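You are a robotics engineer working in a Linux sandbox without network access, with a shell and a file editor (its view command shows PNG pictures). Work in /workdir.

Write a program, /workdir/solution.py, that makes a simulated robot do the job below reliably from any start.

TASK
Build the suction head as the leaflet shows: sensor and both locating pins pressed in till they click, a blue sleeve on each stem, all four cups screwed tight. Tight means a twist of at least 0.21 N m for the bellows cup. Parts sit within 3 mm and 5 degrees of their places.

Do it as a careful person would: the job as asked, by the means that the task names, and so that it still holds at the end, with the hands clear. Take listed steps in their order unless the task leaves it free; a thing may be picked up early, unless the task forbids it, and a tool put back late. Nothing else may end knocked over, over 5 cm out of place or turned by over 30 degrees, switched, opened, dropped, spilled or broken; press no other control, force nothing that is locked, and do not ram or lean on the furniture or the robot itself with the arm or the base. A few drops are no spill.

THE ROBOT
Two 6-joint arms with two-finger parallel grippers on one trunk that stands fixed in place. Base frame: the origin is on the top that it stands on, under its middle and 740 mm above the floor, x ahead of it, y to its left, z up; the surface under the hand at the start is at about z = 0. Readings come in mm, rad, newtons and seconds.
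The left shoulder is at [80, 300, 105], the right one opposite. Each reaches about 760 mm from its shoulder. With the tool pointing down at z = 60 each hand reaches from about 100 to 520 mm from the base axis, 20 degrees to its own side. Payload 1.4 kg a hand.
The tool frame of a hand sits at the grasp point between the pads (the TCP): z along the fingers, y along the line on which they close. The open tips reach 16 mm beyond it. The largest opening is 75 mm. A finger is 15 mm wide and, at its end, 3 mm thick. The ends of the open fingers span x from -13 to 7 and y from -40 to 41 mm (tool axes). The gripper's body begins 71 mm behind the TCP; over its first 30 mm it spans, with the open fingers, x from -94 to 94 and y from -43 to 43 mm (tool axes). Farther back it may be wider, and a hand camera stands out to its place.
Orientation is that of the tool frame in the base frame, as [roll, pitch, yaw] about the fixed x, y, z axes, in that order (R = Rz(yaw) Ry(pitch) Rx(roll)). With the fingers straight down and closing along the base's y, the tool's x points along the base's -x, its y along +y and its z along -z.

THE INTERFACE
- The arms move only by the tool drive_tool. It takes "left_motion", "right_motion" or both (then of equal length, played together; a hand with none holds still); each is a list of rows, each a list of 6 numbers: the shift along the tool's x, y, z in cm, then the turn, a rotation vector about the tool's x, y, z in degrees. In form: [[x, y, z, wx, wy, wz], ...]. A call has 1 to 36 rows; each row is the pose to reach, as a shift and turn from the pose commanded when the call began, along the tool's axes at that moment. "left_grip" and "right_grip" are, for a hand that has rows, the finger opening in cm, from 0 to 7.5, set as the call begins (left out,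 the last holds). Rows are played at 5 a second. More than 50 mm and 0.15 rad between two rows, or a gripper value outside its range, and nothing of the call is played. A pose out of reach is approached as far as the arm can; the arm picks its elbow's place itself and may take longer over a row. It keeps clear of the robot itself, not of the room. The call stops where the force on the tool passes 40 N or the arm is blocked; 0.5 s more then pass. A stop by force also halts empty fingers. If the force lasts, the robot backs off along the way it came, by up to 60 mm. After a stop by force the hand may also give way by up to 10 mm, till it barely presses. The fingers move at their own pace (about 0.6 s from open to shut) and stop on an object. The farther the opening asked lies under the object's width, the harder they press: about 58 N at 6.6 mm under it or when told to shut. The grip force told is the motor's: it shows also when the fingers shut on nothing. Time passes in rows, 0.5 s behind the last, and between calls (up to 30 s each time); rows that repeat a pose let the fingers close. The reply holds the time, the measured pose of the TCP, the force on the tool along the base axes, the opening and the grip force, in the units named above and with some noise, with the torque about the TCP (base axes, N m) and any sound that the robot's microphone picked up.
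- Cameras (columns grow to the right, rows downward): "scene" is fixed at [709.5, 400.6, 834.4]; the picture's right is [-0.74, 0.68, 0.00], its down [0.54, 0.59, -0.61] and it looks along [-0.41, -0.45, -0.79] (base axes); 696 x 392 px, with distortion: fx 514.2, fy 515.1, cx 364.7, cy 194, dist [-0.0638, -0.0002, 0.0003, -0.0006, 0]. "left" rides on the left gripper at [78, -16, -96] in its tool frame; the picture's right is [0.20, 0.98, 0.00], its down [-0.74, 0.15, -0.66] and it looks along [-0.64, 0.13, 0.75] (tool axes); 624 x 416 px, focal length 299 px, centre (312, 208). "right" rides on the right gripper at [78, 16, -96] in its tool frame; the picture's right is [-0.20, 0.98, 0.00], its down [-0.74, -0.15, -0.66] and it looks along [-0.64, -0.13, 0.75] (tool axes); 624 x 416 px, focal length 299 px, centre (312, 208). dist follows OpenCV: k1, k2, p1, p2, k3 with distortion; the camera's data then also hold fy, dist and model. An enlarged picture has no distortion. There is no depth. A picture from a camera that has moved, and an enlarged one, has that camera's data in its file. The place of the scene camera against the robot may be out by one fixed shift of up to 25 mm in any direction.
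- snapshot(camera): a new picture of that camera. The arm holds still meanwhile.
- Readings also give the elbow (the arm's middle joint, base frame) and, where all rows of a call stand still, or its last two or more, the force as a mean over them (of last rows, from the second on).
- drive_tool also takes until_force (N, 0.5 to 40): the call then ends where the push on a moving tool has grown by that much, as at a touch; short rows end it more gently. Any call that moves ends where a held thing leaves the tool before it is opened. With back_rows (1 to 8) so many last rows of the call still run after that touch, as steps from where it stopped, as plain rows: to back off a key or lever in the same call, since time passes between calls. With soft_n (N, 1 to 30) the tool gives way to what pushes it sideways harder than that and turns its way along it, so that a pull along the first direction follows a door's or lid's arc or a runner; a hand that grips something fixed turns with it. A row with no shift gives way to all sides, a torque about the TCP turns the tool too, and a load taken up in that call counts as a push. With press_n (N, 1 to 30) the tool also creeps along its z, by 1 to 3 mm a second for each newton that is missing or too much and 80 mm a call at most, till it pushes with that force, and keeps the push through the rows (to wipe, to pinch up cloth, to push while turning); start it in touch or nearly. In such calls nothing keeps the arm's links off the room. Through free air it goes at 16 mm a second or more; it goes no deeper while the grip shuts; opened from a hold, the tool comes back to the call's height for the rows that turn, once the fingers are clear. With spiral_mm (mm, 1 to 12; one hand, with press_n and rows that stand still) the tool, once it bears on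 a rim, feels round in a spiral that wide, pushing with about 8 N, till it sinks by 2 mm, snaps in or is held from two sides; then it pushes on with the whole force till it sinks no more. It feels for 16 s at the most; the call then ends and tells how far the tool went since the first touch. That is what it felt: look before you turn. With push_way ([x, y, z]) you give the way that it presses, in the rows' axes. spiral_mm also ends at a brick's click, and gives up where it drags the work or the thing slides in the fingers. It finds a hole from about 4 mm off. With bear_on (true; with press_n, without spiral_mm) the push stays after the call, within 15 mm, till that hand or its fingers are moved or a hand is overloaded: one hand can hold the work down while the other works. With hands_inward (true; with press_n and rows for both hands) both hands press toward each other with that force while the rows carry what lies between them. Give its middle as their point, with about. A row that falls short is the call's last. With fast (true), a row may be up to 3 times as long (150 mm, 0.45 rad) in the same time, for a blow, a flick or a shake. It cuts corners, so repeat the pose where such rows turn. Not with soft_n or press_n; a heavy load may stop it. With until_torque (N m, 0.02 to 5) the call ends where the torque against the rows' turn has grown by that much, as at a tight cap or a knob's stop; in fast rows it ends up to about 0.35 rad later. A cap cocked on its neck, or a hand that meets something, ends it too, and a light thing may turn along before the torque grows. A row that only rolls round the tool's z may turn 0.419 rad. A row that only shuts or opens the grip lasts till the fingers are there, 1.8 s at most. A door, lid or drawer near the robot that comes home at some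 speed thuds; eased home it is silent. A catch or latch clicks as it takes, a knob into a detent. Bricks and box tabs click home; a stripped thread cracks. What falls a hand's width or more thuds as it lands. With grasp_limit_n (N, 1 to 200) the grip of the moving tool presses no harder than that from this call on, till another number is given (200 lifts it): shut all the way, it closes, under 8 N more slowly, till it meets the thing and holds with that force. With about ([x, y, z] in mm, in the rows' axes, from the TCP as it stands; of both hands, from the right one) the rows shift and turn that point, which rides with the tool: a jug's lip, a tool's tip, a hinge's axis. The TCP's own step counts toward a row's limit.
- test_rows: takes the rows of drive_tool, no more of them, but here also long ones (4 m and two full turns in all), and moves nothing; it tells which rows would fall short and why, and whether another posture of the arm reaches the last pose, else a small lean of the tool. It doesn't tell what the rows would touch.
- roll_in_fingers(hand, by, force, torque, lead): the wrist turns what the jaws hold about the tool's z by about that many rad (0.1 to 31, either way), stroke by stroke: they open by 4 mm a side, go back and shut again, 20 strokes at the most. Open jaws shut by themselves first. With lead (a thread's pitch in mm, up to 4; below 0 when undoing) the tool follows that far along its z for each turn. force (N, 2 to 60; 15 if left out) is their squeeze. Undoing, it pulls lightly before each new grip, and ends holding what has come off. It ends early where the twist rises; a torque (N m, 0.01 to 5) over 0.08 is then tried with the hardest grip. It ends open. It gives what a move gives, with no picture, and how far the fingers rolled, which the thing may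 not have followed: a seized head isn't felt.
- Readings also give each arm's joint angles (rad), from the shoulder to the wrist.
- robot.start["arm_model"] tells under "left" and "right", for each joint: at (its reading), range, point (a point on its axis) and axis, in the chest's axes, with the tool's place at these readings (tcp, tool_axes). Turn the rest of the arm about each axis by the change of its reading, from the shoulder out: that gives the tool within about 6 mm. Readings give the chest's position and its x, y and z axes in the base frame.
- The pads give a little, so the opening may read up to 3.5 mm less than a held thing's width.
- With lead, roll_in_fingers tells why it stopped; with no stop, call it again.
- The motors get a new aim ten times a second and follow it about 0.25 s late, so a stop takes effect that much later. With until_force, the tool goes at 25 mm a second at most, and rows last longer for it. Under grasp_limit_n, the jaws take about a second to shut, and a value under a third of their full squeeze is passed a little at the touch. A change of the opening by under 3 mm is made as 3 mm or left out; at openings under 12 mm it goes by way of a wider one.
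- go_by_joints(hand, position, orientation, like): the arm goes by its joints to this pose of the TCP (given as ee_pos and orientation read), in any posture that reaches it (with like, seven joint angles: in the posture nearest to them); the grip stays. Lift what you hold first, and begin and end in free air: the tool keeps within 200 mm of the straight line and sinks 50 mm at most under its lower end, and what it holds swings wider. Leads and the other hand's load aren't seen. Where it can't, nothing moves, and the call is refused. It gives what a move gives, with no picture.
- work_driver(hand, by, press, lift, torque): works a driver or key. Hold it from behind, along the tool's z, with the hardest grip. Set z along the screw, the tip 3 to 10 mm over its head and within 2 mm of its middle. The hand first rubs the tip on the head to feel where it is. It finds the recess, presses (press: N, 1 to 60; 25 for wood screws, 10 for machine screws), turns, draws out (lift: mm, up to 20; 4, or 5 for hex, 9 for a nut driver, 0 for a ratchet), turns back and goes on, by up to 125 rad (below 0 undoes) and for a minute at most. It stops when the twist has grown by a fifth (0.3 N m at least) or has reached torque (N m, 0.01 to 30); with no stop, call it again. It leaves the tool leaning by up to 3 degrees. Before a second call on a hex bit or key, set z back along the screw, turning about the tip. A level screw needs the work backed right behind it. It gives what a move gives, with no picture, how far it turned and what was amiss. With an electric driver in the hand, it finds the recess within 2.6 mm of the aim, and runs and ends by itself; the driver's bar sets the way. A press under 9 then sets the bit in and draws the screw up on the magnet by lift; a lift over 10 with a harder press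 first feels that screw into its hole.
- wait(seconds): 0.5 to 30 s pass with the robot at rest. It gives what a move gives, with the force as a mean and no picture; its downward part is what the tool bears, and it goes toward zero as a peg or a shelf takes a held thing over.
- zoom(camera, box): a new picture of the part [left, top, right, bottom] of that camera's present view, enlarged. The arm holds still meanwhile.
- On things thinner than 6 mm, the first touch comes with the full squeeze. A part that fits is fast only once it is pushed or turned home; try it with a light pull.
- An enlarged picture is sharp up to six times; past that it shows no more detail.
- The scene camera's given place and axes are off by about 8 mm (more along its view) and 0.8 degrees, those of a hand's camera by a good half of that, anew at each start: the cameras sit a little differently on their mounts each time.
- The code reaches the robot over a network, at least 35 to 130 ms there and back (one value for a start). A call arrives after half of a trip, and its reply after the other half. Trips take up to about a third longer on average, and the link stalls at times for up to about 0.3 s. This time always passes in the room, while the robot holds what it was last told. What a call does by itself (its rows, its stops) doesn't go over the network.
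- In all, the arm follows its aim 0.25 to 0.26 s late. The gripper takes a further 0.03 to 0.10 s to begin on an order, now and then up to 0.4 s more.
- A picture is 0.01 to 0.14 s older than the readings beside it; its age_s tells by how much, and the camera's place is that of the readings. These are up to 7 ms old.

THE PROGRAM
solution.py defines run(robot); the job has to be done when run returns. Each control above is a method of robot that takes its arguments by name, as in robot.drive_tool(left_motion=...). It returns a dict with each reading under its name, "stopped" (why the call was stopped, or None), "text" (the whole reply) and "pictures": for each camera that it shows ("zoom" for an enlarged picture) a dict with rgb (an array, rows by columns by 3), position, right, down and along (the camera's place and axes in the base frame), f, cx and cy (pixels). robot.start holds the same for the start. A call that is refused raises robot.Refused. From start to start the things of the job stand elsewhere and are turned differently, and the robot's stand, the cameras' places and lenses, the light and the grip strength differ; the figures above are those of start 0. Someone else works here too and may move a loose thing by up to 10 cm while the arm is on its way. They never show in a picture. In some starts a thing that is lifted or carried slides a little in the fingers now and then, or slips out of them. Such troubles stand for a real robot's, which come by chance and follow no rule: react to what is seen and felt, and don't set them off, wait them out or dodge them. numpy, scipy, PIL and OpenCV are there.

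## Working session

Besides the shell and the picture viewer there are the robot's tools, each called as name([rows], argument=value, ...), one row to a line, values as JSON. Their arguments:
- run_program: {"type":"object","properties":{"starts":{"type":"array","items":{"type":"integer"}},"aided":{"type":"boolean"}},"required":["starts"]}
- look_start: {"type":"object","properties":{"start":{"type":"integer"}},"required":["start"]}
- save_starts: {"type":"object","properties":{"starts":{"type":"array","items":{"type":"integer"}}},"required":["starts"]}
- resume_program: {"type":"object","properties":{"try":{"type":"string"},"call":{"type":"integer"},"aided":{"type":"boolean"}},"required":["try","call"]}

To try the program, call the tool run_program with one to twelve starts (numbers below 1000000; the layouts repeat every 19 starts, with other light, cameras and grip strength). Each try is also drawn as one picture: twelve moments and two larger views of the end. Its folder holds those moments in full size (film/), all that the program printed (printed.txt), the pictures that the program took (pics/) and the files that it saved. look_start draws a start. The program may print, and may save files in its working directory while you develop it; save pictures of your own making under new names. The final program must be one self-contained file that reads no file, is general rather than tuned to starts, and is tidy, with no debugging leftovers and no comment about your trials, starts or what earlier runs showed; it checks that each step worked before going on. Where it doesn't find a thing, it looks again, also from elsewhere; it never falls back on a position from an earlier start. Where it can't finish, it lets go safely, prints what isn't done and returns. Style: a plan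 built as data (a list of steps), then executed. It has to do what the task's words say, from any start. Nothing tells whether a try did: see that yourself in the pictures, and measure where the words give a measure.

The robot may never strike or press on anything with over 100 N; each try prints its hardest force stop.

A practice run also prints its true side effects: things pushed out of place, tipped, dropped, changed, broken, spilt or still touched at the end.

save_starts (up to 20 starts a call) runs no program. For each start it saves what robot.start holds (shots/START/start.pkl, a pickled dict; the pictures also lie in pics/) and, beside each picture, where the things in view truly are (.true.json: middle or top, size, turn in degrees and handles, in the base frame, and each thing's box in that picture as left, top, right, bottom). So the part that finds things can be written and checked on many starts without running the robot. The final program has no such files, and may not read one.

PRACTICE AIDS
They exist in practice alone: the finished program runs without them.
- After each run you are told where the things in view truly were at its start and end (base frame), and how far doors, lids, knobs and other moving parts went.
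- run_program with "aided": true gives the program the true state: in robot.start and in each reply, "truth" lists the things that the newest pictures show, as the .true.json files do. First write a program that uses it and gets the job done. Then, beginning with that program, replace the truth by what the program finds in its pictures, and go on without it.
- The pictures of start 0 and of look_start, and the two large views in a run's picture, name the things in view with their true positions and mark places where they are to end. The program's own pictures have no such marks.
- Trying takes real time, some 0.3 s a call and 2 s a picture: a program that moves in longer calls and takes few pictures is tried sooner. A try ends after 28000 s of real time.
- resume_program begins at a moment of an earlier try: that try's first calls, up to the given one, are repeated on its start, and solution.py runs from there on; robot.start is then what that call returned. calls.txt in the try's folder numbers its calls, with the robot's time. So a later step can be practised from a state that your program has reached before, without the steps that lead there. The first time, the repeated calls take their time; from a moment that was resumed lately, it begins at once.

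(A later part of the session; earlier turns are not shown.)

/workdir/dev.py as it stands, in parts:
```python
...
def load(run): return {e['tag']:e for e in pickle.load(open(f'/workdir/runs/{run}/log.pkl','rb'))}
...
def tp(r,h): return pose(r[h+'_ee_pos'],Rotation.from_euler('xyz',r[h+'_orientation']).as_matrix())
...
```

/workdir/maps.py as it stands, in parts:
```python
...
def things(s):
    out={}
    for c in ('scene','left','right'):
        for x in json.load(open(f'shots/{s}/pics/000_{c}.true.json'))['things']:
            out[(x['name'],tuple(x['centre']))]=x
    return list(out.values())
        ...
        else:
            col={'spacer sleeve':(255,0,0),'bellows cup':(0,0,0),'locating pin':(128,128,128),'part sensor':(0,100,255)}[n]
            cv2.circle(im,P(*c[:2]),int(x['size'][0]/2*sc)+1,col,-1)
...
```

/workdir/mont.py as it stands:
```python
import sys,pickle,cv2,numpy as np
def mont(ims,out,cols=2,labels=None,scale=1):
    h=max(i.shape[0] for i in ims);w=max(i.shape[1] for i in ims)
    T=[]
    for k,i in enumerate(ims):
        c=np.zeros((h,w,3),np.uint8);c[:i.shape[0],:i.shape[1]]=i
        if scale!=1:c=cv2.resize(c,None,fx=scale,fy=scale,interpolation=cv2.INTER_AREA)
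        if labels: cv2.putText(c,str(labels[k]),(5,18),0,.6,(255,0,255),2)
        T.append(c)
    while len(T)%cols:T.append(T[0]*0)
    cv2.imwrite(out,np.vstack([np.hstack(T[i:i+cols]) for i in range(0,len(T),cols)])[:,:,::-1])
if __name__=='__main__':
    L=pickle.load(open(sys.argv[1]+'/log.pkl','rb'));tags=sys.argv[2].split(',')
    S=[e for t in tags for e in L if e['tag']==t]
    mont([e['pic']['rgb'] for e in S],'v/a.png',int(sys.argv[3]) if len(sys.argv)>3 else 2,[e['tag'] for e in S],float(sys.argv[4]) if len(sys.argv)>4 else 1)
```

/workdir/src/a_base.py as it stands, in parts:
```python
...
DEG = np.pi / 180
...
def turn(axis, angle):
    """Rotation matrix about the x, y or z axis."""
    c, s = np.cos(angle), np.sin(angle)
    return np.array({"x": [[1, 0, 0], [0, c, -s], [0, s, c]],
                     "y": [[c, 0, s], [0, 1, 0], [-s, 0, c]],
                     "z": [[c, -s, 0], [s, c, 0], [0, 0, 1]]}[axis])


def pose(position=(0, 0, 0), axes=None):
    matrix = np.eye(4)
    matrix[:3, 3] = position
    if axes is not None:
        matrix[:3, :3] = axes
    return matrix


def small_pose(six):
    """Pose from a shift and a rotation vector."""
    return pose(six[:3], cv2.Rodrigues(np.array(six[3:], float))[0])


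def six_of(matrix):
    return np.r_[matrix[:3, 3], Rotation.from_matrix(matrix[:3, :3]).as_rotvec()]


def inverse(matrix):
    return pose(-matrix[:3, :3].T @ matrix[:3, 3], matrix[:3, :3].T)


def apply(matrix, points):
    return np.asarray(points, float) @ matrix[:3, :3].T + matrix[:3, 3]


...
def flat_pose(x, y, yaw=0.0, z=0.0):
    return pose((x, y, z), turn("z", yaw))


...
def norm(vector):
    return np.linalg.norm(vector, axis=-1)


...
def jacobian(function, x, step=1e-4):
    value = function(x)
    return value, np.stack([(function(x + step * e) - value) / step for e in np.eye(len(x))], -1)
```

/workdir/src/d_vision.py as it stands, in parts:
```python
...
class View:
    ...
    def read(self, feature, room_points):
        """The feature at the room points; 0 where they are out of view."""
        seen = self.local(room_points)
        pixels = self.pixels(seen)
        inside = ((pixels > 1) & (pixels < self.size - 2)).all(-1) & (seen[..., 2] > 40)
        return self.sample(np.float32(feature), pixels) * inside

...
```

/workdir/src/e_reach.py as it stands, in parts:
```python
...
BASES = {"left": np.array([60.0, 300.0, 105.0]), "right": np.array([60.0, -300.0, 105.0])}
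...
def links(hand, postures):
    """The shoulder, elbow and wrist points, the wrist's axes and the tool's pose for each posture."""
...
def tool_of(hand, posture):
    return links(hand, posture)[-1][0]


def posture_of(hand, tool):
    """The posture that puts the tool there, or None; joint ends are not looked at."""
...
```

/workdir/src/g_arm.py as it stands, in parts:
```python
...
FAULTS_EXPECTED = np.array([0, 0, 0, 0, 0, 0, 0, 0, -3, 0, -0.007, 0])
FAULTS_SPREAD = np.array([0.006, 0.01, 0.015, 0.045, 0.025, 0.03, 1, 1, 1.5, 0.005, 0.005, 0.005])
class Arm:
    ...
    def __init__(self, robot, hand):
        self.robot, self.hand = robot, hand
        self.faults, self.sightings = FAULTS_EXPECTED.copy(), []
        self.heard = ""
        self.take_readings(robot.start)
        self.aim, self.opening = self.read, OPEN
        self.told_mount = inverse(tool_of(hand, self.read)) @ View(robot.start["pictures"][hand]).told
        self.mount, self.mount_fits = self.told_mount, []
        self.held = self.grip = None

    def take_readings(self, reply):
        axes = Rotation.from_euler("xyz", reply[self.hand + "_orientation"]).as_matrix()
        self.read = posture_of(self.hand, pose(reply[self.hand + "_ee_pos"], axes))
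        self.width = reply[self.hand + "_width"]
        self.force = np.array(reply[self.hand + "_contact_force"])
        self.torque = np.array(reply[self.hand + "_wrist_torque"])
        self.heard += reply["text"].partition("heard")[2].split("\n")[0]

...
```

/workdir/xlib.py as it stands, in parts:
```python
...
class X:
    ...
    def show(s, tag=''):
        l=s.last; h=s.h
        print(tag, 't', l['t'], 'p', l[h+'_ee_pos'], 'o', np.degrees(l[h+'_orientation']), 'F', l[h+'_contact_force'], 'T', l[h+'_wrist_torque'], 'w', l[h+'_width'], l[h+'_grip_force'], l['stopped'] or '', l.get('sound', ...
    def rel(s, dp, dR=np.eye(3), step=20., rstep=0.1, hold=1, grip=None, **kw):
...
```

View /workdir/runs/013_start2/film.png

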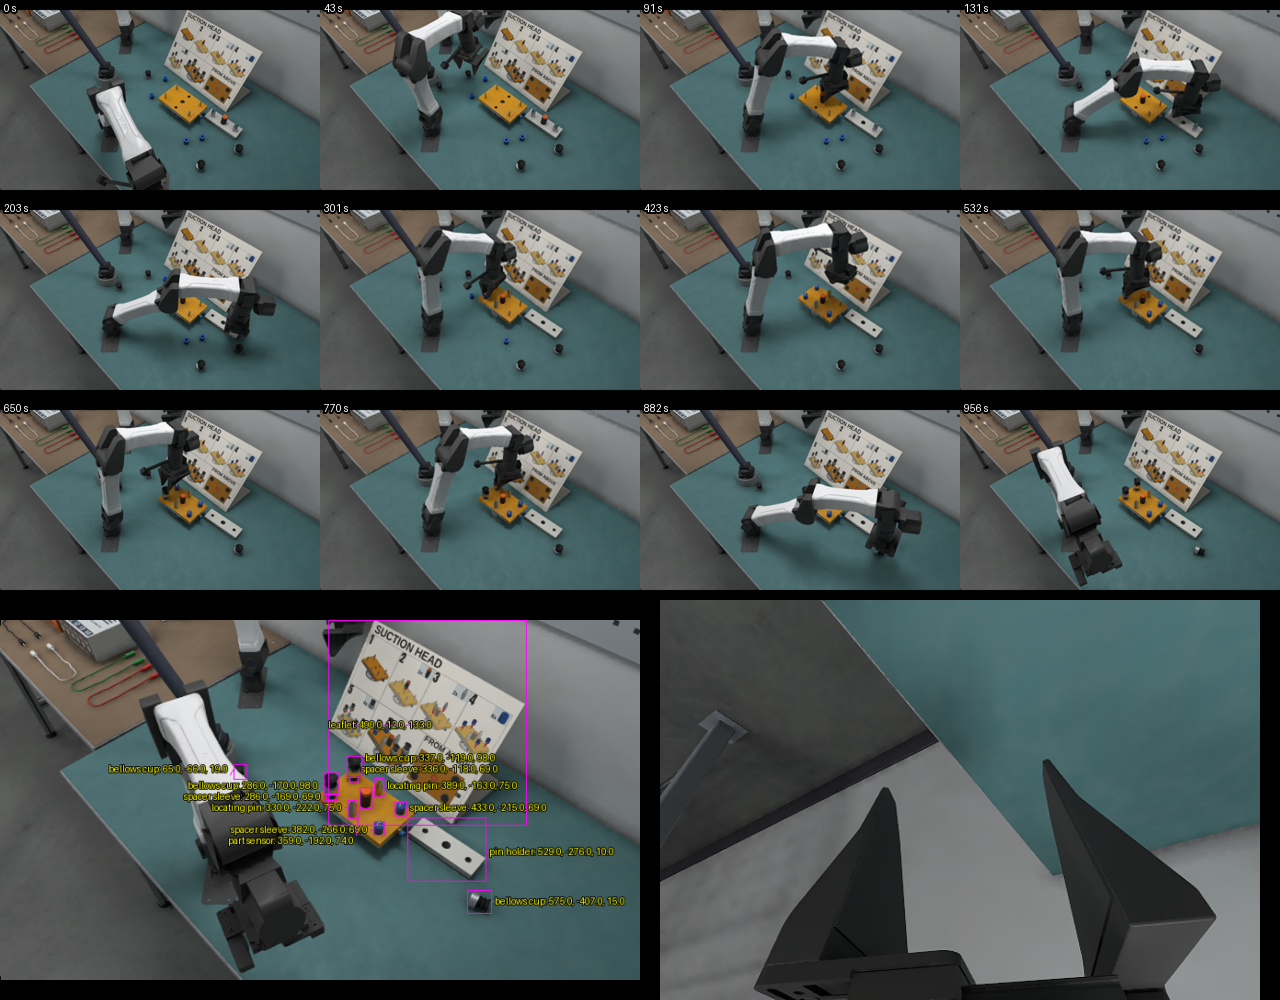

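```bash
cd /workdir && cat > show.py <<'E'
import sys,cv2,numpy as np
# show.py RUN n1 n2 ... -> v/a.png (each overlay scaled to width W)
run=sys.argv[1];W=1100;ims=[]
for n in sys.argv[2:]:
    im=cv2.imread(f'/workdir/runs/{run}/f{int(n):03}.jpg');s=W/1872;im=cv2.resize(im,None,fx=s,fy=s,interpolation=cv2.INTER_AREA)
    c=np.zeros((im.shape[0],W,3),np.uint8);c[:,:im.shape[1]]=im[:,:W];cv2.putText(c,n,(5,20),0,.7,(255,0,255),2);ims.append(c)
cv2.imwrite('/workdir/v/a.png',np.vstack(ims))
E
python show.py 013_start2 129 130; cat > calls.py <<'E'
import sys,pickle
exec(open('/workdir/dev.py').read())
st,rec=pickle.load(open(f'/workdir/runs/{sys.argv[1]}/rec.pkl','rb'))
for i in range(int(sys.argv[2]),int(sys.argv[3])+1):
    n,k,o=rec[i-1]
    if n=='drive_tool':
        h='left' if 'left_motion' in k else 'right';q=posture_of(h,tp(o,h))
        print(i,len(k[h+'_motion']),k.get(h+'_grip',''),np.array(k[h+'_motion'][-1]).round(1),'->',np.array(o[h+'_ee_pos']),q,np.array(o[h+'_contact_force']),o[h+'_width'],(o['stopped'] or '')[:70],o['text'].partition('heard')[2][:30].split('\n')[0])
E
python calls.py 013_start2 489 498
```

```text
489 31 4.5 [ 20.2  -1.6   2.    6.6  -2.1 156.4] -> [ 485.1 -237.8  135.3] [ 0.09  0.65  0.9   1.41 -0.01 -0.55] [-4.  -0.5 -0.8] 44.7  
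490 18  [-14.6 -11.    5.4   1.6  -2.8  89.8] -> [ 584.9 -402.1   99.5] [-0.28  0.94  0.58  1.41  0.01 -1.75] [-4.1  0.6 -1.2] 44.7  
493 4  [-1.3 -1.3 -0.8  2.2 -2.5  0.6] -> [ 579.7 -409.7   96.7] [-0.28  0.94  0.58  1.43 -0.02 -1.75] [ 2.4 -0.4  0. ] 44.7  
494 31  [ 0.1 -2.   6.   6.7 -1.6 -0.8] -> [ 555.2 -403.    54.1] [-0.28  0.95  0.72  1.42 -0.03 -1.75] [ 1.5 -1.4  6.8] 44.7  
495 11  [ 0.3  1.3  3.1 -0.4  0.1 -0. ] -> [ 567.8 -413.4   17.8] [-0.29  1.04  0.7   1.36 -0.04 -1.76] [ 2.  -1.9  4.9] 44.7  
496 4  [ 0.7 -0.1 -0.4 -0.5  0.7 -1.2] -> [ 566.3 -409.4   17.7] [-0.28  1.03  0.71  1.35 -0.04 -1.75] [-2.  -0.6  0.9] 44.7  
```

View /workdir/v/a.png

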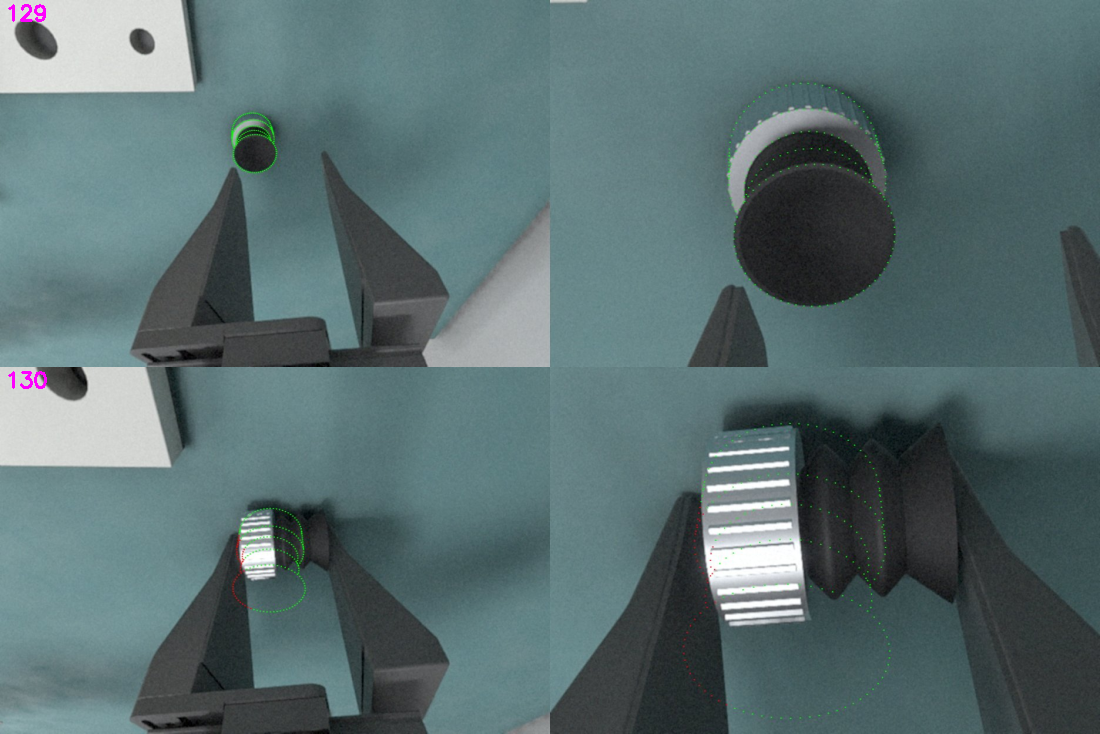

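```bash
cd /workdir && cat > fr.py <<'E'
exec(open('/workdir/dev.py').read())
def series(run):
    st,rec=pickle.load(open(f'/workdir/runs/{run}/rec.pkl','rb'));C={};out=[];prev={}
    for i,(n,k,o) in enumerate(rec):
        if n!='drive_tool':continue
        h='left' if 'left_motion' in k else 'right';T=tp(o,h);q=posture_of(h,T)
        J=jacobian(lambda x:np.r_[tool_of(h,x)[:3,3]/1000,six_of(tool_of(h,x)@inverse(T))[3:]],q)[1]
        tau=-np.r_[o[h+'_contact_force'],o[h+'_wrist_torque']]@J
        rows=None
        if h in C:
            P=[C[h]@small_pose(np.array(r)*np.repeat([10,DEG],3)) for r in k[h+'_motion']];rows=[posture_of(h,p) for p in [C[h]]+P];C[h]=P[-1]
        if o['stopped']: C[h]=T;rows=None
        if rows is not None and all(r is not None for r in rows): out.append(dict(i=i+1,h=h,q=q,q0=prev[h],rows=np.array(rows),tau=tau,w=o[h+'_width'],gf=o[h+'_grip_force']))
        prev[h]=q
    return out
if __name__=='__main__':
  for e in series(sys.argv[1]):
    if int(sys.argv[2])<=e['i']<=int(sys.argv[3]):
        r=e['rows'];print(e['i'],e['q'][:4],'c-q',((r[-1]-e['q'])*1000).round(),'dq',((e['q']-e['q0'])*1000).round()[:4],'tau',e['tau'][:4])
E
python fr.py 013_start2 486 541
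```

```text
486 [0.76 0.22 1.67 1.2 ] c-q [ -0.   1. -13. -17.   5. -14.] dq [ -1.   0.  -3. -13.] tau [ 0.03 -0.16 -0.64 -0.45]
487 [0.76 0.21 1.53 1.32] c-q [ -2.   2. -20.   5.   1. -12.] dq [   1.   -6. -138.  124.] tau [ 0.19 -0.32 -0.4  -0.14]
489 [0.09 0.65 0.9  1.41] c-q [-13.   3.   1.   2.   2. -12.] dq [-668.  444. -631.   91.] tau [-0.04 -0.19 -0.91 -0.97]
490 [-0.28  0.94  0.58  1.41] c-q [-15. -14.  46.  19.   0. -12.] dq [-370.  287. -319.   -5.] tau [ 0.08 -0.51 -0.89 -0.9 ]
493 [-0.28  0.94  0.58  1.43] c-q [-16. -56.  86.  47.  -7.  -8.] dq [-8.  5. -6. 20.] tau [-0.07  0.25  0.62  0.79]
494 [-0.28  0.95  0.72  1.42] c-q [ -8.   1.  68. -13.  -8.  -8.] dq [  1.   3. 145.  -6.] tau [0.57 3.48 2.3  0.67]
495 [-0.29  1.04  0.7   1.36] c-q [ -1. -13.  76. -16.   5.   6.] dq [ -8.  89. -24. -63.] tau [0.77 2.72 1.94 0.76]
496 [-0.28  1.03  0.71  1.35] c-q [  2. -14.  64. -17.  16.   6.] dq [ 7. -9. 18. -6.] tau [ 0.56  0.36 -0.08 -0.34]
499 [-0.28  1.06  0.62  1.41] c-q [-7. -9. 40. 24. 11. -3.] dq [  9.  29. -97.  60.] tau [-0.24 -0.63 -0.98 -0.91]
501 [-0.28  0.96  0.58  1.41] c-q [-13. -14.  33.  68.   3.  -5.] dq [  -4. -101.  -34.   -1.] tau [ 0.39 -0.93 -0.98 -0.68]
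502 [-0.28  0.92  0.64  1.44] c-q [-15. -40.  50.  41.  -2. -10.] dq [ -2. -34.  53.  29.] tau [-0.05 -0.2   0.57  1.  ]
507 [-0.28  0.89  0.62  1.43] c-q [-15.  -8.  11.  93.   6.  -5.] dq [ -1. -32. -18. -15.] tau [-0.57 -0.76 -0.73 -0.41]
509 [ 1.2  -0.01  1.62  1.41] c-q [  4.   5.  -5.  -8.  -0. -16.] dq [1480. -901. 1007.  -14.] tau [ 0.23 -0.11  0.55  0.56]
510 [ 1.43 -0.13  1.88  1.32] c-q [ -2.  13.  -8.  -9.   2. -13.] dq [ 228. -117.  253.  -93.] tau [ 0.01 -0.06 -0.07  0.01]
513 [ 1.42 -0.11  1.78  1.4 ] c-q [  1.  19. -18.  -0.  -2. -17.] dq [ -2.  21. -94.  82.] tau [ 0.03 -0.15 -0.65 -0.38]
515 [-0.18  0.84  0.73  1.41] c-q [-16.  -1.  17.  -5.  -7. -12.] dq [-1608.   948. -1058.     5.] tau [-0.19 -0.58 -1.47 -1.55]
516 [-0.28  0.91  0.64  1.42] c-q [-13. -18.  44. -20.  -7. -12.] dq [-96.  68. -81.  13.] tau [-0.35 -0.84 -0.95 -0.73]
521 [-0.28  0.88  0.61  1.42] c-q [-14. -19.  59.  -8.   3.  -1.] dq [ -0. -28. -36.   4.] tau [ 0.38 -0.46 -0.73 -0.7 ]
523 [1.15 0.08 1.87 1.22] c-q [  4.  -5.  -2.  -7.   2. -11.] dq [1436. -800. 1258. -204.] tau [ 0.32  0.18  0.02 -0.14]
524 [1.27 0.02 1.97 1.21] c-q [  6.  -3.   2. -12.   3. -14.] dq [120. -62. 102.  -8.] tau [ 0.05 -0.04 -0.12 -0.05]
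527 [1.29 0.01 1.97 1.22] c-q [  0.  -5.   2.  -2.  -9. -22.] dq [ 11. -12.   6.   9.] tau [0.16 0.09 0.21 0.14]
528 [1.28 0.09 2.17 0.94] c-q [ -7.  14.  -3.  -9.  -6. -14.] dq [  -6.   81.  192. -275.] tau [-0.02  0.12  0.24  0.05]
529 [1.28 0.1  2.19 0.91] c-q [-4. 19. -7. -8.  5. -7.] dq [  1.   9.  23. -36.] tau [ 0.22  0.09 -0.02 -0.16]
530 [1.27 0.11 2.2  0.9 ] c-q [ -4.  19. -10.  -8.   5. -15.] dq [ -7.  10.   6. -12.] tau [-0.13  0.16  0.25  0.07]
533 [1.27 0.07 2.14 0.99] c-q [ -4.  -1. -17.   0.   5. -17.] dq [  1. -36. -60.  88.] tau [ 0.17 -0.26 -0.03  0.22]
535 [1.27 0.02 2.01 1.17] c-q [ -2.  -2. -17.  -0.   5. -19.] dq [  -2.  -54. -127.  182.] tau [0.16 0.02 0.09 0.1 ]
536 [-0.17  0.82  0.78  1.38] c-q [-13. -24.  50. -17.  -3. -14.] dq [-1442.   801. -1225.   218.] tau [-0.42 -0.3  -1.11 -1.23]
537 [-0.29  0.88  0.7   1.4 ] c-q [-15. -24.  58. -27.  -4.  -6.] dq [-121.   65.  -86.   13.] tau [ 0.02 -0.42 -1.08 -1.17]
```

```bash
cd /workdir && cat > fr2.py <<'E'
exec(open('/workdir/fr.py').read().split("if __name__")[0])
st,rec=pickle.load(open('runs/013_start2/rec.pkl','rb'))
print([ (j['range']) for j in st['arm_model']['right']['joints']] if 'joints' in st['arm_model']['right'] else st['arm_model']['right'].keys())
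for run in ('013_start1','013_start2','013_start3'):
    S=series(run);A=np.array([np.r_[e['q'],e['rows'][-1]] for e in S if e['gf']<20])
    for lo,hi in((0,1.2),(1.2,1.3),(1.3,1.38),(1.38,1.42),(1.42,1.46),(1.46,1.5),(1.5,1.7)):
        k=(A[:,9]>lo)&(A[:,9]<=hi)
        if k.any():print(run,lo,hi,k.sum(),'wrist c-q',((A[k,9]-A[k,3])*1000).round().astype(int)[:12],'elbow',A[k,2][:12])
for i in (490,493,494,501,507): print(rec[i-1][2]['right_joint angles'],[l for l in rec[i-1][2]['text'].split('\n')[15:]])
E
python fr2.py | cut -c1-260
```

```text
dict_keys(['at', 'range', 'point', 'axis', 'slides', 'tcp', 'tool_axes'])
013_start1 0 1.2 6 wrist c-q [-5 -3 -5 -6 -4 -7] elbow [1.85 1.86 1.87 2.3  2.32 2.33]
013_start1 1.2 1.3 42 wrist c-q [-6 -2 -7 -3  0  4 -3 -3  0  3  5  0] elbow [1.84 1.68 1.66 1.72 1.74 1.74 1.73 1.75 1.6  1.75 1.6  1.74]
013_start1 1.3 1.38 18 wrist c-q [ -1  -2   3   3   3   3   4  -6 -11   2  -1  -7] elbow [1.59 1.67 1.7  1.59 1.59 1.59 1.52 1.82 1.82 1.55 1.56 1.59]
013_start1 1.38 1.42 4 wrist c-q [ 8  6 -6  2] elbow [1.7  1.64 1.75 0.8 ]
013_start1 1.42 1.46 8 wrist c-q [ 6 31 -3  2  8  5 -6 17] elbow [1.95 1.89 0.81 0.75 0.8  1.6  1.49 1.54]
013_start1 1.46 1.5 3 wrist c-q [ 8 -5  6] elbow [1.42 1.35 0.75]
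013_start2 0 1.2 19 wrist c-q [ 7 -3 -1 -4  2 -5 -1 -5  3 -7 -6 -3] elbow [1.81 1.54 1.56 1.57 1.75 1.74 1.75 1.74 1.76 1.74 1.76 1.76]
013_start2 1.2 1.3 17 wrist c-q [-4 -1 -5 -1 -1  5  2 -1 -1 -1  3  0] elbow [1.32 1.36 1.46 1.7  1.7  1.74 1.48 1.45 1.48 1.49 1.47 1.48]
013_start2 1.3 1.38 9 wrist c-q [  2  -7   5 -16 -17  -9 -17 -27 -42] elbow [1.66 1.64 1.53 0.7  0.71 1.88 0.78 0.7  0.68]
013_start2 1.38 1.42 7 wrist c-q [  2 -13  -8   0  -5 -20  -8] elbow [0.9  0.72 1.62 1.78 0.73 0.64 0.61]
013_start2 1.42 1.46 3 wrist c-q [ 4 19 24] elbow [1.28 0.58 0.62]
013_start2 1.46 1.5 3 wrist c-q [47 68 41] elbow [0.58 0.58 0.64]
013_start2 1.5 1.7 1 wrist c-q [93] elbow [0.62]
013_start3 0 1.2 12 wrist c-q [ -5  -4  -1  -5  -9 -16  -8  -9  -8  -5 -20   3] elbow [1.88 2.04 2.07 2.07 1.23 1.22 1.22 1.23 1.22 1.14 1.22 1.16]
013_start3 1.2 1.3 39 wrist c-q [-20   9  -1  -2  -5  -4  -5  -5  -1  -5 -17  -6] elbow [1.68 1.86 1.47 1.49 1.49 1.48 1.48 1.49 1.5  1.49 1.2  1.8 ]
013_start3 1.3 1.38 24 wrist c-q [ 4 -4 -3 -3 -8 -7 -2  4  3 10  6 -1] elbow [1.54 1.43 1.43 1.48 1.48 1.73 1.75 1.74 1.72 1.76 1.73 1.75]
013_start3 1.38 1.42 12 wrist c-q [ -4  -1   4   3   5   2  -6 -15  -7  -1  -3   5] elbow [1.34 1.11 1.13 1.12 1.14 1.12 1.09 1.01 1.63 1.42 1.63 1.65]
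013_start3 1.42 1.46 5 wrist c-q [ -5   4  -9 -12  11] elbow [1.1  1.11 1.02 0.97 1.37]
013_start3 1.5 1.7 1 wrist c-q [-1] elbow [1.]
[-0.276, 0.942, 0.0, 0.578, 1.41, 1.566, 1.747] ['right_joint angles: [-0.276, 0.942, 0.0, 0.578, 1.41, 1.566, 1.747]', 'right_elbow: [285.1, -363.1, 260.1]', "right joints allow a turn about the tool's z of: [0.175, 0.0]", 'chest position: [0.0, 0.2, 105.0]',
[-0.283, 0.942, 0.0, 0.581, 1.424, 1.593, 1.752] ['right_joint angles: [-0.283, 0.942, 0.0, 0.581, 1.424, 1.593, 1.752]', 'right_elbow: [284.0, -365.0, 260.1]', "right joints allow a turn about the tool's z of: [0.175, 0.0]", 'chest position: [0.0, 0.2, 105.0]
[-0.283, 0.949, 0.0, 0.719, 1.424, 1.597, 1.751] ['right_joint angles: [-0.283, 0.949, 0.0, 0.719, 1.424, 1.597, 1.751]', 'right_elbow: [285.1, -365.0, 259.2]', "right joints allow a turn about the tool's z of: [0.175, -0.175]", 'chest position: [0.0, 0.2, 105
[-0.279, 0.956, 0.0, 0.579, 1.415, 1.588, 1.737] ['right_joint angles: [-0.279, 0.956, 0.0, 0.579, 1.415, 1.588, 1.737]', 'right_elbow: [287.0, -365.1, 256.8]', "right joints allow a turn about the tool's z of: [0.175, 0.0]", 'chest position: [0.0, 0.2, 105.0]
[-0.283, 0.892, 0.0, 0.611, 1.431, 1.59, 1.745] ['right_joint angles: [-0.283, 0.892, 0.0, 0.611, 1.431, 1.59, 1.745]', 'right_elbow: [276.9, -362.9, 271.0]', "right joints allow a turn about the tool's z of: [0.175, 0.0]", 'chest position: [0.0, 0.2, 105.0]',
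```

```bash
cd /workdir && cat > cal.py <<'E'
exec(open('/workdir/dev.py').read())
from maps import things
from scipy.optimize import least_squares
import re,os
NAMES={'sleeve':'spacer sleeve','cup':'bellows cup','locating pin':'locating pin','sensor':'part sensor'}
FOOT={'sleeve':0,'cup':0,'locating pin':8,'sensor':8}
def data(run):
    D=pickle.load(open(f'runs/{run}/dump.pkl','rb'));s=int(run.split('start')[1])%19
    h=max([k[1] for k in D if k[0]=='sightings'],key=lambda h:len(D['sightings',h][0]));S,M,P=D['sightings',h]
    T=things(s)+things(s+19);obs=[]
    for hh,n,read,pl,cam in D['parts']:
        if hh!=h:continue
        w=(cam@pl)[:3,3];c=[np.r_[t['centre'][:2],FOOT[n]] for t in T if t['name']==NAMES[n]];t=min(c,key=lambda c:norm(c-w))
        if norm(t-w)<25:obs.append((read,pl[:3,3],t))
    return h,S,M,P,obs
def cam(h,read,x,M): return tool_of(h,read+x[:6])@small_pose(x[6:12])@M
if __name__=='__main__':
  for run in sys.argv[1:]:
    h,S,M,P,obs=data(run)
    def f(x):
        pl=P@flat_pose(*x[12:15])
        return np.r_[np.ravel([six_of(inverse(pl)@cam(h,r,x,M)@s)/np.repeat([.6,.004],3) for r,s in S]),np.ravel([(apply(cam(h,r,x,M),p)-t)/1.2 for r,p,t in obs]),(x[:12]-FAULTS_EXPECTED)/np.r_[[.05]*6,FAULTS_SPREAD[6:]]]
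    R=least_squares(f,np.r_[FAULTS_EXPECTED,0,0,0],loss='soft_l1',x_scale=np.r_[[.01]*6,1,1,1,.01,.01,.01,1,1,.01]);x=R.x
    print(run,h,len(S),len(obs),'off',(x[:6]*1000).round(),'tool',x[6:9],(x[9:12]*1000).round(),'plate',(P@flat_pose(*x[12:]))[:2,3],'was',P[:2,3],'rms',np.sqrt(np.mean(R.fun**2)).round(2))
    print('   part err',np.std([apply(cam(h,r,x,M),p)-t for r,p,t in obs],0))
    st=pickle.load(open(f'runs/{run}/rec.pkl','rb'))[0];q0=posture_of(h,tp(st,h))
    for r in [q0]+[o[0] for o in obs[::len(obs)//3]]: print('   q',r,'tcp shift',(tool_of(h,r+x[:6])@small_pose(x[6:12])-tool_of(h,r))[:3,3])
E
python cal.py 013_start1 013_start2 013_start3
```

```text
013_start1 right 18 31 off [-18. -11.  24. -56.  29. -15.] tool [-0.08 -0.1  -5.45] [ 4. -8.  0.] plate [ 325.7  -290.93] was [ 328.73 -285.37] rms 2.6
   part err [1.96 1.95 1.67]
   q [-1.03  0.03  1.81  1.3  -0.01  1.03] tcp shift [ 3.37 -4.85  0.47]
   q [-0.3   0.58  1.25  1.39 -0.01  0.01] tcp shift [ 7.12 -3.4   1.31]
   q [-0.7   0.51  1.32  1.35 -0.03  0.01] tcp shift [ 5.17 -5.59  1.44]
   q [ 0.73  0.    2.26  0.94 -0.03  1.1 ] tcp shift [2.61 4.01 0.07]
   q [ 0.71  0.98  0.8   1.42 -0.02 -0.75] tcp shift [9.3  4.01 3.75]
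013_start2 right 16 31 off [-20.   6. -13.  55.  36. -51.] tool [0.36 0.31 2.57] [ 4. -8.  0.] plate [ 350.96 -190.17] was [ 344.93 -185.4 ] rms 3.6
   part err [1.33 3.53 2.05]
   q [-1.08  0.38  1.4   1.36 -0.01  1.08] tcp shift [-6.01 12.01 -1.61]
   q [-0.03  0.72  0.97  1.39 -0.03 -1.74] tcp shift [-7.39 -3.02 -1.3 ]
   q [-0.1   0.94  0.76  1.4  -0.03 -1.75] tcp shift [-7.93 -3.2  -1.37]
   q [ 1.03  0.56  1.5   1.04 -0.04  0.61] tcp shift [ -6.76 -10.09  -1.44]
   q [ 1.27  0.02  1.97  1.21  0.22 -1.06] tcp shift [-4.38 -4.17  3.93]
013_start3 left 17 34 off [ 19.   3.  25.  -9. -39.  31.] tool [-0.2  -0.33 -5.77] [ -5. -17.   0.] plate [302.15  65.28] was [300.19  58.53] rms 2.0
   part err [2.77 1.71 2.59]
   q [-0.01  0.44  1.32  1.4  -0.01  0.01] tcp shift [-2.85 -1.64 -0.47]
   q [-1.14  0.42  1.45  0.78  0.03 -0.03] tcp shift [-2.49  6.06 -3.63]
   q [-1.27  0.54  1.28  0.83  0.03 -0.04] tcp shift [-1.11  6.25 -3.71]
   q [-1.26  0.2   2.07  0.84 -0.21  1.58] tcp shift [0.25 3.78 2.19]
   q [-1.55  0.72  1.23  1.19  0.03 -0.42] tcp shift [-0.78  5.61 -1.74]
```

```bash
cd /workdir && cat > cal2.py <<'E'
exec(open('/workdir/cal.py').read().split("if __name__")[0])
TRUE={1:(318,-290),2:(359.3,-192.3),3:(302.6,65)}
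def m_sep(h,r,x): return pose(tool_of(h,r+x[12:18])[:3,3],tool_of(h,r+x[:6])[:3,:3])@small_pose(x[6:12])
def m_world(h,r,x): return small_pose(x[12:18]*[300,300,300,1,1,1])@tool_of(h,r+x[:6])@small_pose(x[6:12])
def m_scale(h,r,x): return tool_of(h,r*(1+x[12:18])+x[:6])@small_pose(x[6:12])
def m_tool(h,r,x): return tool_of(h,r+x[:6])@small_pose(x[6:12]+x[12:18]*[300,300,300,1,1,1])
for run in sys.argv[1:]:
  h,S,M,P,obs=data(run)
  for m in (m_sep,m_world,m_scale,m_tool):
    def f(x):
        pl=P@flat_pose(*x[18:21])
        return np.r_[np.ravel([six_of(inverse(pl)@m(h,r,x)@M@s)/np.repeat([.6,.004],3) for r,s in S]),np.ravel([(apply(m(h,r,x)@M,p)-t)/1.2 for r,p,t in obs]),(x[:18]-np.r_[FAULTS_EXPECTED,[0]*6])/np.r_[[.05]*6,FAULTS_SPREAD[6:],[.05]*6]]
    R=least_squares(f,np.r_[FAULTS_EXPECTED,[0]*9],loss='soft_l1',x_scale=np.r_[[.01]*6,1,1,1,[.01]*9,1,1,.01]);x=R.x
    print(run,m.__name__,'off',(x[:6]*1000).round(),'tool',x[6:9].round(1),(x[9:12]*1000).round(),'ext',(x[12:18]*1000).round(),'plate',(P@flat_pose(*x[18:]))[:2,3].round(1),'rms',np.sqrt(np.mean(R.fun**2)).round(2),np.std([apply(m(h,r,x)@M,p)-t for r,p,t in obs],0).round(1))
E
python cal2.py 013_start1 013_start2 013_start3
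```

```text
013_start1 m_sep off [ -7. -16. -16. -16.  30. -22.] tool [-0.8 -0.1 -4. ] [ 3. -6.  0.] ext [-18.  14.  -5.  -4.  25.  -7.] plate [ 321.5 -292. ] rms 1.99 [2.4 4.1 1.6]
013_start1 m_world off [  1.  22.  -9. -38.  36. -14.] tool [-0.1  0.4 -3.3] [ 5. -6. -0.] ext [-15.  -5. -17.  -4. -22. -15.] plate [ 317.9 -289.8] rms 0.73 [0.6 0.7 0.6]
013_start1 m_scale off [-15. -34.  34. -32.  29. -15.] tool [-0.5  0.2 -1.8] [ 2. -9. -0.] ext [ 26.  28.  -3.  -7. -11.  -3.] plate [ 320.9 -289.6] rms 1.2 [1.7 1.7 1.2]
013_start1 m_tool off [-18. -11.  28. -59.  29.  -8.] tool [-0.  0. -3.] [ 0. -7.  0.] ext [ -0.   1. -11.   4.  -1.   8.] plate [ 325.6 -290.9] rms 2.54 [2.  2.1 1.7]
013_start2 m_sep off [-31.  18.  18.  18.  35. -44.] tool [1.4 0.7 6.5] [  1. -10.   0.] ext [-15.  -7. -15.  26.  25. -37.] plate [ 356.8 -188.2] rms 3.14 [2.8 6.2 2.2]
013_start2 m_world off [-20.  15.  -2.  56.  41. -49.] tool [-0.1 -0.1 -2.1] [  0. -10.   0.] ext [ 37. -15. -20.  -3. -16.   8.] plate [ 358.7 -192.2] rms 0.88 [0.7 1.  0.9]
013_start2 m_scale off [-19.  33. -46.  16.  37. -50.] tool [ 0.3  0.4 -3. ] [ 2. -6. -0.] ext [-28.  -8.  15.  17.  14.   1.] plate [ 357.5 -190.9] rms 2.19 [2.3 4.1 2.3]
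013_start2 m_tool off [-20.   7. -20.  61.  37. -25.] tool [ 0.   0.  -2.9] [ 0. -7.  0.] ext [ 1.  5. 24.  4. -1. 24.] plate [ 351.2 -190.1] rms 3.51 [1.4 3.7 2.1]
013_start3 m_sep off [ 30.   3.   3.   3. -38.  26.] tool [-1.1 -0.1 -6.1] [-2. -8. -0.] ext [ 20.  21.   2.  20. -40.  41.] plate [302.   65.6] rms 1.78 [3.  1.4 2.5]
013_start3 m_world off [ 11.  20.   8.   1. -49.  38.] tool [-0.5 -0.1 -4.1] [-1. -8. -0.] ext [ 16.  18. -16.  -3. -27.  -1.] plate [303.1  65.6] rms 0.82 [0.7 0.8 0.7]
013_start3 m_scale off [ 20.  -9.  39.   8. -38.  32.] tool [-0.4 -0.8 -2.7] [ -5. -14.   0.] ext [ -0.  11.  -8. -11.  -9.   1.] plate [301.9  65.6] rms 1.78 [3.1 1.2 2.7]
013_start3 m_tool off [ 19.   5.  24.  -9. -40.  16.] tool [-0. -0. -3.] [-0. -7. -0.] ext [ -1.  -4. -10.  -5. -11. -15.] plate [302.1  65.3] rms 1.97 [2.8 1.7 2.6]
```

```bash
cd /workdir && cat > cal3.py <<'E'
exec(open('/workdir/cal.py').read().split("if __name__")[0])
def loads(h,r):
    sh,el,kn,wr,wa,tool=[a[0] for a in links(h,r)];d=turn('z',r[0])[:,0]
    g=apply(tool,(-30,0,-110))
    return np.array([0,((el-sh)@d*1.5+(kn-sh)@d*1.2+(g-sh)@d*1.0)/1000,((kn-el)@d*1.2+(g-el)@d)/500,(g-kn)@d/200,0,0])
def model(h,r,x):
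    b=pose(BASES[h]);return b@small_pose(x[12:18])@inverse(b)@tool_of(h,r+x[:6]+np.r_[0,x[18:21],0,0]*loads(h,r))@small_pose(x[6:12])
SP=np.r_[[.05]*6,FAULTS_SPREAD[6:],15,15,15,.05,.05,.05,.03,.03,.03];X0=np.r_[FAULTS_EXPECTED,[0]*9]
for run in sys.argv[2:]:
    h,S,M,P,obs=data(run);sp=SP.copy()
    if sys.argv[1]=='0':sp[18:]=1e-6
    def f(x):
        pl=P@flat_pose(*x[21:24])
        return np.r_[np.ravel([six_of(inverse(pl)@model(h,r,x)@M@s)/np.repeat([.6,.004],3) for r,s in S]),np.ravel([(apply(model(h,r,x)@M,p)-t)/1.2 for r,p,t in obs]),(x[:21]-X0)/sp]
    R=least_squares(f,np.r_[X0,0,0,0],loss='soft_l1',x_scale=np.r_[sp,1,1,.01]);x=R.x
    st=pickle.load(open(f'runs/{run}/rec.pkl','rb'))[0];q0=posture_of(h,tp(st,h));e=six_of(model(h,q0,x)@inverse(tool_of(h,q0)))[3:]
    print(run,h[0],'off',(x[:6]*1000).round(),'tool',x[6:9].round(1),(x[9:12]*1000).round(),'base',x[12:15].round(1),(x[15:18]*1000).round(),'flex',(x[18:21]*1000).round(),'rms',np.sqrt(np.mean(R.fun**2)).round(2),'q0 shift',(model(h,q0,x)-tool_of(h,q0))[:3,3].round(1),(e*1000).round())
E
python cal3.py 0 013_start1 013_start2 013_start3;python cal3.py 1 013_start1 013_start2 013_start3
```

```text
013_start1 r off [ -7.  22.  -9. -38.  36. -14.] tool [-0.1  0.4 -3.3] [ 5. -6. -0.] base [-11.5  -1.9  -2.8] [ -4. -22.  -7.] flex [0. 0. 0.] rms 0.73 q0 shift [-4.  -9.1 -1.5] [-11. -72. -26.]
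013_start2 r off [ -6.  15.  -2.  56.  41. -49.] tool [-0.1 -0.1 -2.1] [  0. -10.   0.] base [11.8 -3.7 -4.4] [ -2. -16.  -6.] flex [0. 0. 0.] rms 0.87 q0 shift [ 8.1 11.2 -3.8] [ 78. -30. -62.]
013_start3 l off [  5.  20.   8.   1. -49.  38.] tool [-0.5 -0.1 -4.1] [-1. -8. -0.] base [ 2.1  5.6 -4.1] [ -3. -27.   5.] flex [0. 0. 0.] rms 0.81 q0 shift [ 0.7 -0.6  1.5] [-50.  -4.  49.]
013_start1 r off [ -7.   8.  -9. -38.  36. -13.] tool [-0.2  0.3 -3.3] [ 3. -6. -0.] base [-10.7  -1.9  -2.7] [ -4. -17.  -7.] flex [6. 5. 9.] rms 0.69 q0 shift [-3.7 -8.2 -0.6] [-15. -69. -25.]
013_start2 r off [ -7.  -4.   1.  53.  43. -48.] tool [-0.3  0.  -2.7] [  1. -10.   0.] base [12.9 -3.2 -4.5] [ -6. -12.  -7.] flex [10.  5. 12.] rms 0.78 q0 shift [ 8.7 13.  -1.6] [ 70. -29. -62.]
013_start3 l off [  5.   0.  13.   4. -48.  39.] tool [-0.6 -0.2 -3.6] [-2. -7. -0.] base [ 2.7  4.7 -4.9] [  2. -21.   5.] flex [ 8. -2. 10.] rms 0.75 q0 shift [ 0.3 -1.4  1.6] [-44.  -6.  50.]
```

```bash
cd /workdir && cat >> cal3.py <<'E'
    for q in ([0,.44,1.37,1.35,0,0],[0,.2,1.8,1.14,0,0]):
        q=np.array(q);print('     ref',(model(h,q,x)-tool_of(h,q))[:3,3].round(1),loads(h,q))
E
python cal3.py 1 013_start1 013_start2 013_start3; python - <<'E'
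exec(open('/workdir/dev.py').read())
for s in range(19):
    d=pickle.load(open(f'/workdir/shots/{s}/start.pkl','rb'));print(s,d['left_ee_pos'],posture_of('left',tp(d,'left')),d['right_ee_pos'],posture_of('right',tp(d,'right')))
E
```

```text
013_start1 r off [ -7.   8.  -9. -38.  36. -13.] tool [-0.2  0.3 -3.3] [ 3. -6. -0.] base [-10.7  -1.9  -2.7] [ -4. -17.  -7.] flex [6. 5. 9.] rms 0.69 q0 shift [-3.7 -8.2 -0.6] [-15. -69. -25.]
     ref [-0.2  0.2  1. ] [ 0.    0.95  1.08 -0.08  0.    0.  ]
     ref [0.  0.9 1.4] [ 0.    0.73  1.06 -0.07  0.    0.  ]
013_start2 r off [ -7.  -4.   1.  53.  43. -48.] tool [-0.3  0.  -2.7] [  1. -10.   0.] base [12.9 -3.2 -4.5] [ -6. -12.  -7.] flex [10.  5. 12.] rms 0.78 q0 shift [ 8.7 13.  -1.6] [ 70. -29. -62.]
     ref [-0.3  1.7  2.2] [ 0.    0.95  1.08 -0.08  0.    0.  ]
     ref [-0.5  2.4  2.1] [ 0.    0.73  1.06 -0.07  0.    0.  ]
013_start3 l off [  5.   0.  13.   4. -48.  39.] tool [-0.6 -0.2 -3.6] [-2. -7. -0.] base [ 2.7  4.7 -4.9] [  2. -21.   5.] flex [ 8. -2. 10.] rms 0.75 q0 shift [ 0.3 -1.4  1.6] [-44.  -6.  50.]
     ref [ 0.4 -1.5  1.5] [ 0.    0.95  1.08 -0.08  0.    0.  ]
     ref [ 0.2 -2.1  1.2] [ 0.    0.73  1.06 -0.07  0.    0.  ]
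0 [397.5, 295.8, 104.9] [-0.01  0.44  1.37  1.35 -0.    0.01] [387.7, -220.0, 120.9] [ 0.21  0.45  1.29  1.43  0.01 -0.2 ]
1 [398.2, 296.0, 118.6] [-0.01  0.44  1.31  1.4  -0.    0.01] [159.4, -541.9, 123.3] [-1.03  0.03  1.81  1.3  -0.01  1.03]
2 [299.7, 242.3, 293.9] [-0.18 -0.17  1.3   1.52 -0.04  0.18] [188.5, -628.7, 118.6] [-1.08  0.38  1.4   1.36 -0.01  1.08]
3 [396.4, 295.6, 116.7] [-0.01  0.44  1.32  1.4  -0.01  0.01] [386.5, -220.9, 122.5] [ 0.21  0.45  1.29  1.43  0.01 -0.21]
4 [397.4, 295.8, 108.8] [-0.01  0.44  1.35  1.36 -0.01  0.01] [396.7, -295.6, 121.1] [ 0.01  0.46  1.28  1.43  0.01 -0.01]
5 [297.4, 243.4, 138.1] [-0.19  0.07  1.7   1.39 -0.01  0.19] [187.6, -628.5, 118.4] [-1.08  0.38  1.4   1.36 -0.01  1.08]
6 [299.8, 242.7, 293.3] [-0.17 -0.17  1.3   1.52 -0.04  0.18] [395.6, -296.0, 123.2] [ 0.01  0.46  1.27  1.44  0.01 -0.01]
7 [296.8, 243.3, 140.9] [-0.2   0.07  1.69  1.4  -0.01  0.19] [188.2, -628.3, 118.4] [-1.08  0.38  1.4   1.36 -0.01  1.08]
8 [296.2, 243.5, 145.8] [-0.19  0.08  1.67  1.42 -0.01  0.19] [188.7, -628.3, 117.9] [-1.08  0.38  1.4   1.35 -0.01  1.08]
9 [296.8, 239.1, 122.7] [-0.21  0.05  1.78  1.3  -0.01  0.19] [188.0, -628.6, 118.1] [-1.08  0.38  1.4   1.35 -0.01  1.08]
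10 [300.6, 242.4, 294.1] [-0.17 -0.17  1.3   1.52 -0.04  0.18] [188.5, -628.1, 118.0] [-1.08  0.38  1.4   1.36 -0.    1.08]
11 [297.1, 243.0, 133.4] [-0.2   0.07  1.72  1.37 -0.01  0.19] [188.3, -628.5, 119.2] [-1.08  0.38  1.4   1.36 -0.01  1.08]
12 [397.5, 296.3, 125.3] [-0.01  0.44  1.28  1.43 -0.    0.01] [159.7, -540.1, 124.6] [-1.03  0.03  1.8   1.31 -0.01  1.02]
13 [299.6, 242.4, 125.5] [-0.19  0.07  1.75  1.32 -0.01  0.19] [160.2, -542.4, 127.0] [-1.03  0.03  1.79  1.31 -0.01  1.02]
14 [297.3, 243.7, 135.2] [-0.19  0.07  1.72  1.37 -0.    0.2 ] [397.1, -295.8, 121.0] [ 0.01  0.46  1.28  1.43  0.01 -0.01]
15 [299.9, 242.8, 293.5] [-0.17 -0.17  1.3   1.52 -0.04  0.18] [188.4, -628.0, 117.7] [-1.08  0.38  1.4   1.36 -0.01  1.08]
16 [297.3, 243.6, 138.0] [-0.2   0.07  1.7   1.39 -0.    0.19] [188.2, -628.5, 118.9] [-1.08  0.38  1.4   1.36 -0.01  1.08]
17 [398.2, 295.2, 115.8] [-0.01  0.44  1.32  1.39 -0.01  0.01] [188.0, -628.7, 119.0] [-1.09  0.38  1.4   1.36 -0.01  1.08]
18 [396.7, 295.7, 114.8] [-0.01  0.44  1.33  1.39 -0.01  0.01] [397.2, -296.3, 120.6] [ 0.01  0.46  1.28  1.43  0.01 -0.01]
```

```bash
cd /workdir && grep -B3 SETBACK runs/013_start3/log.txt | cut -c1-140 | head -48
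```

```text
[79]   plate [-0.36 -0.    0.06] [ 0.04 -0.11  0.18] 0.83 428 #31
[79]   foot [ 0.68 -5.58  2.64] [-0.34  7.34]
[83]   grip [ 1.46  0.1  -1.36] [0.37 6.06] 0.45 79 #32
[83] SETBACK sensor (0, 0) the sensor is not made out in the fingers
--
[183]   part locating pin [ 202.22 -150.26   13.29] [-0.22  0.92  0.69] 0.83 154 #68
[187]   holder [1.66 9.65 5.42 0.02] 0.67 210 #69
[187]   part locating pin [ 200.17 -151.09   13.42] [-0.22  0.86  0.55] 0.83 155 #70
[187] SETBACK locating pin (0, 42) the way to the locating pin's place is not free
--
[199]   holder [0.21 7.31 5.36 0.01] 0.72 213 #73
[199]   part locating pin [ 202.54 -150.09   13.36] [-0.24  0.66  0.39] 0.82 156 #74
[203]   holder [0.24 2.76 3.76 0.04] 0.24 80 #75
[203] SETBACK locating pin (0, 42) the locating pin is no longer between the fingers
--
[422]   lowered 5.00 1.00 [-0.24 -0.09 -4.34] [0.12 0.08] [-0.4 -1.   5.1] 
[423]   stroke 136.16 [-0.97 -0.63 -3.49] [0.6 0.2 0.5] [ 0.01 -0.04  0.05] 28.80
[429]   plate [ 1.68 -1.24 -0.59] [-0.23 -0.81 -0.23] 0.43 305 #145
[429] SETBACK cup (-68, -36) the plate is not made out
--
[658] tight 975 lean 0 idle 0.03
[679] cup left [ 153. -244.    0.] lean 43 heading -56 cost 10.96
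[683]   part cup [ 153.19 -244.47    0.  ] [ 15.55 -14.05   0.19] 0.01 6 #176
[683] SETBACK cup (68, 36) the cup is not where it was
[704] cup left [ 153. -244.    0.] lean 43 heading -56 cost 10.96
[708]   part cup [ 153.19 -244.47    0.  ] [13.35  1.39  0.57] 0.02 7 #177
[708] SETBACK cup (68, 36) the cup is not where it was
[729] SETBACK cup (68, 36) no cup is to be found within reach
[750] SETBACK cup (68, 36) no cup is to be found within reach
[771] SETBACK cup (68, 36) no cup is to be found within reach
[792] SETBACK cup (68, 36) no cup is to be found within reach
```

```bash
cd /workdir && sed -n '/^\[[0-9]*\] sensor/,/SETBACK sensor/p' runs/013_start3/log.txt | cut -c1-120 | grep -v '  plate' | head -40; python show.py 013_start3 32 75 145
```

```text
[19] sensor left [ 247. -115.    8.] lean 28 heading -66 cost 3.99
[22]   holder [-2.48 -2.5   4.42  0.01] 0.60 288 #6
[22]   part sensor [ 246.67 -118.35   12.42] [ 1.15 -1.38 -1.49] 0.78 169 #7
[28]   holder [ 0.96 -0.01  0.16  0.  ] 0.58 296 #8
[28]   part sensor [ 247.46 -117.81   12.58] [ 0.56 -0.78 -0.93] 0.77 155 #9
[32]   holder [7.56 2.77 4.08 0.02] 0.55 264 #10
[32]   part sensor [ 246.2  -119.31   12.08] [ 0.69 -1.32 -0.57] 0.82 122 #11
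[36]   holder [2.25 0.11 0.47 0.01] 0.53 270 #12
[36]   part sensor [ 247.98 -117.93   12.54] [-0.01 -0.25 -0.43] 0.79 159 #13
[37]   closed 22.60 [ 0.2 -1.5 -0.3]
[42]   grip [-2.34  0.28  4.92] [0.12 3.89] 0.51 89 #14
[42]   foot [ 1.6  -6.59 35.82] [0.32 4.29]
[46]   grip [ 0.08 -0.07 -0.16] [0.04 0.59] 0.50 90 #16
[46]   foot [-0.7   1.38  4.31] [-0.05  0.19]
[50]   grip [-0.08  0.04  0.04] [-0.17 -0.05] 0.53 95 #18
[50]   foot [ 1.18 -1.48  3.82] [-0.23 -0.19]
[54]   grip [-1.21 -0.19 -0.15] [ 0.63 -4.66] 0.58 104 #20
[54]   foot [-1.33  0.61  4.28] [ 0.92 -4.94]
[58]   grip [ 0.24  0.07 -0.39] [ 0.01 -1.68] 0.68 126 #22
[58]   foot [1.81 1.13 3.51] [-0.23 -2.15]
[62]   grip [-0.03 -0.02  0.07] [-0.    0.13] 0.65 118 #24
[62]   foot [-1.07 -0.85  4.04] [ 0.19 -0.04]
[65]   lowered 5.00 1.00 [ 0.56 -1.05 -1.62] [-0.03 -0.44] [0.  0.4 7.6] 
[65] missed
[66]   lowered -8.00 0.00 [-0.21 -0.08  8.26] [-0.03 -0.5 ] [-0.2 -0.2 -1. ] 
[71]   grip [-0.24 -0.06  0.17] [ 0.09 -0.91] 0.67 121 #26
[71]   foot [-0.04  0.31 26.9 ] [ 0.14 -0.85]
[75]   grip [-0.22 -0.05  0.14] [-0.07  0.44] 0.62 113 #28
[75]   foot [ 2.23 -0.06  3.06] [-0.36  0.46]
[79]   grip [-1.05  0.16  0.66] [-0.04  7.04] 0.52 93 #30
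[79]   foot [ 0.68 -5.58  2.64] [-0.34  7.34]
[83]   grip [ 1.46  0.1  -1.36] [0.37 6.06] 0.45 79 #32
[83] SETBACK sensor (0, 0) the sensor is not made out in the fingers
```

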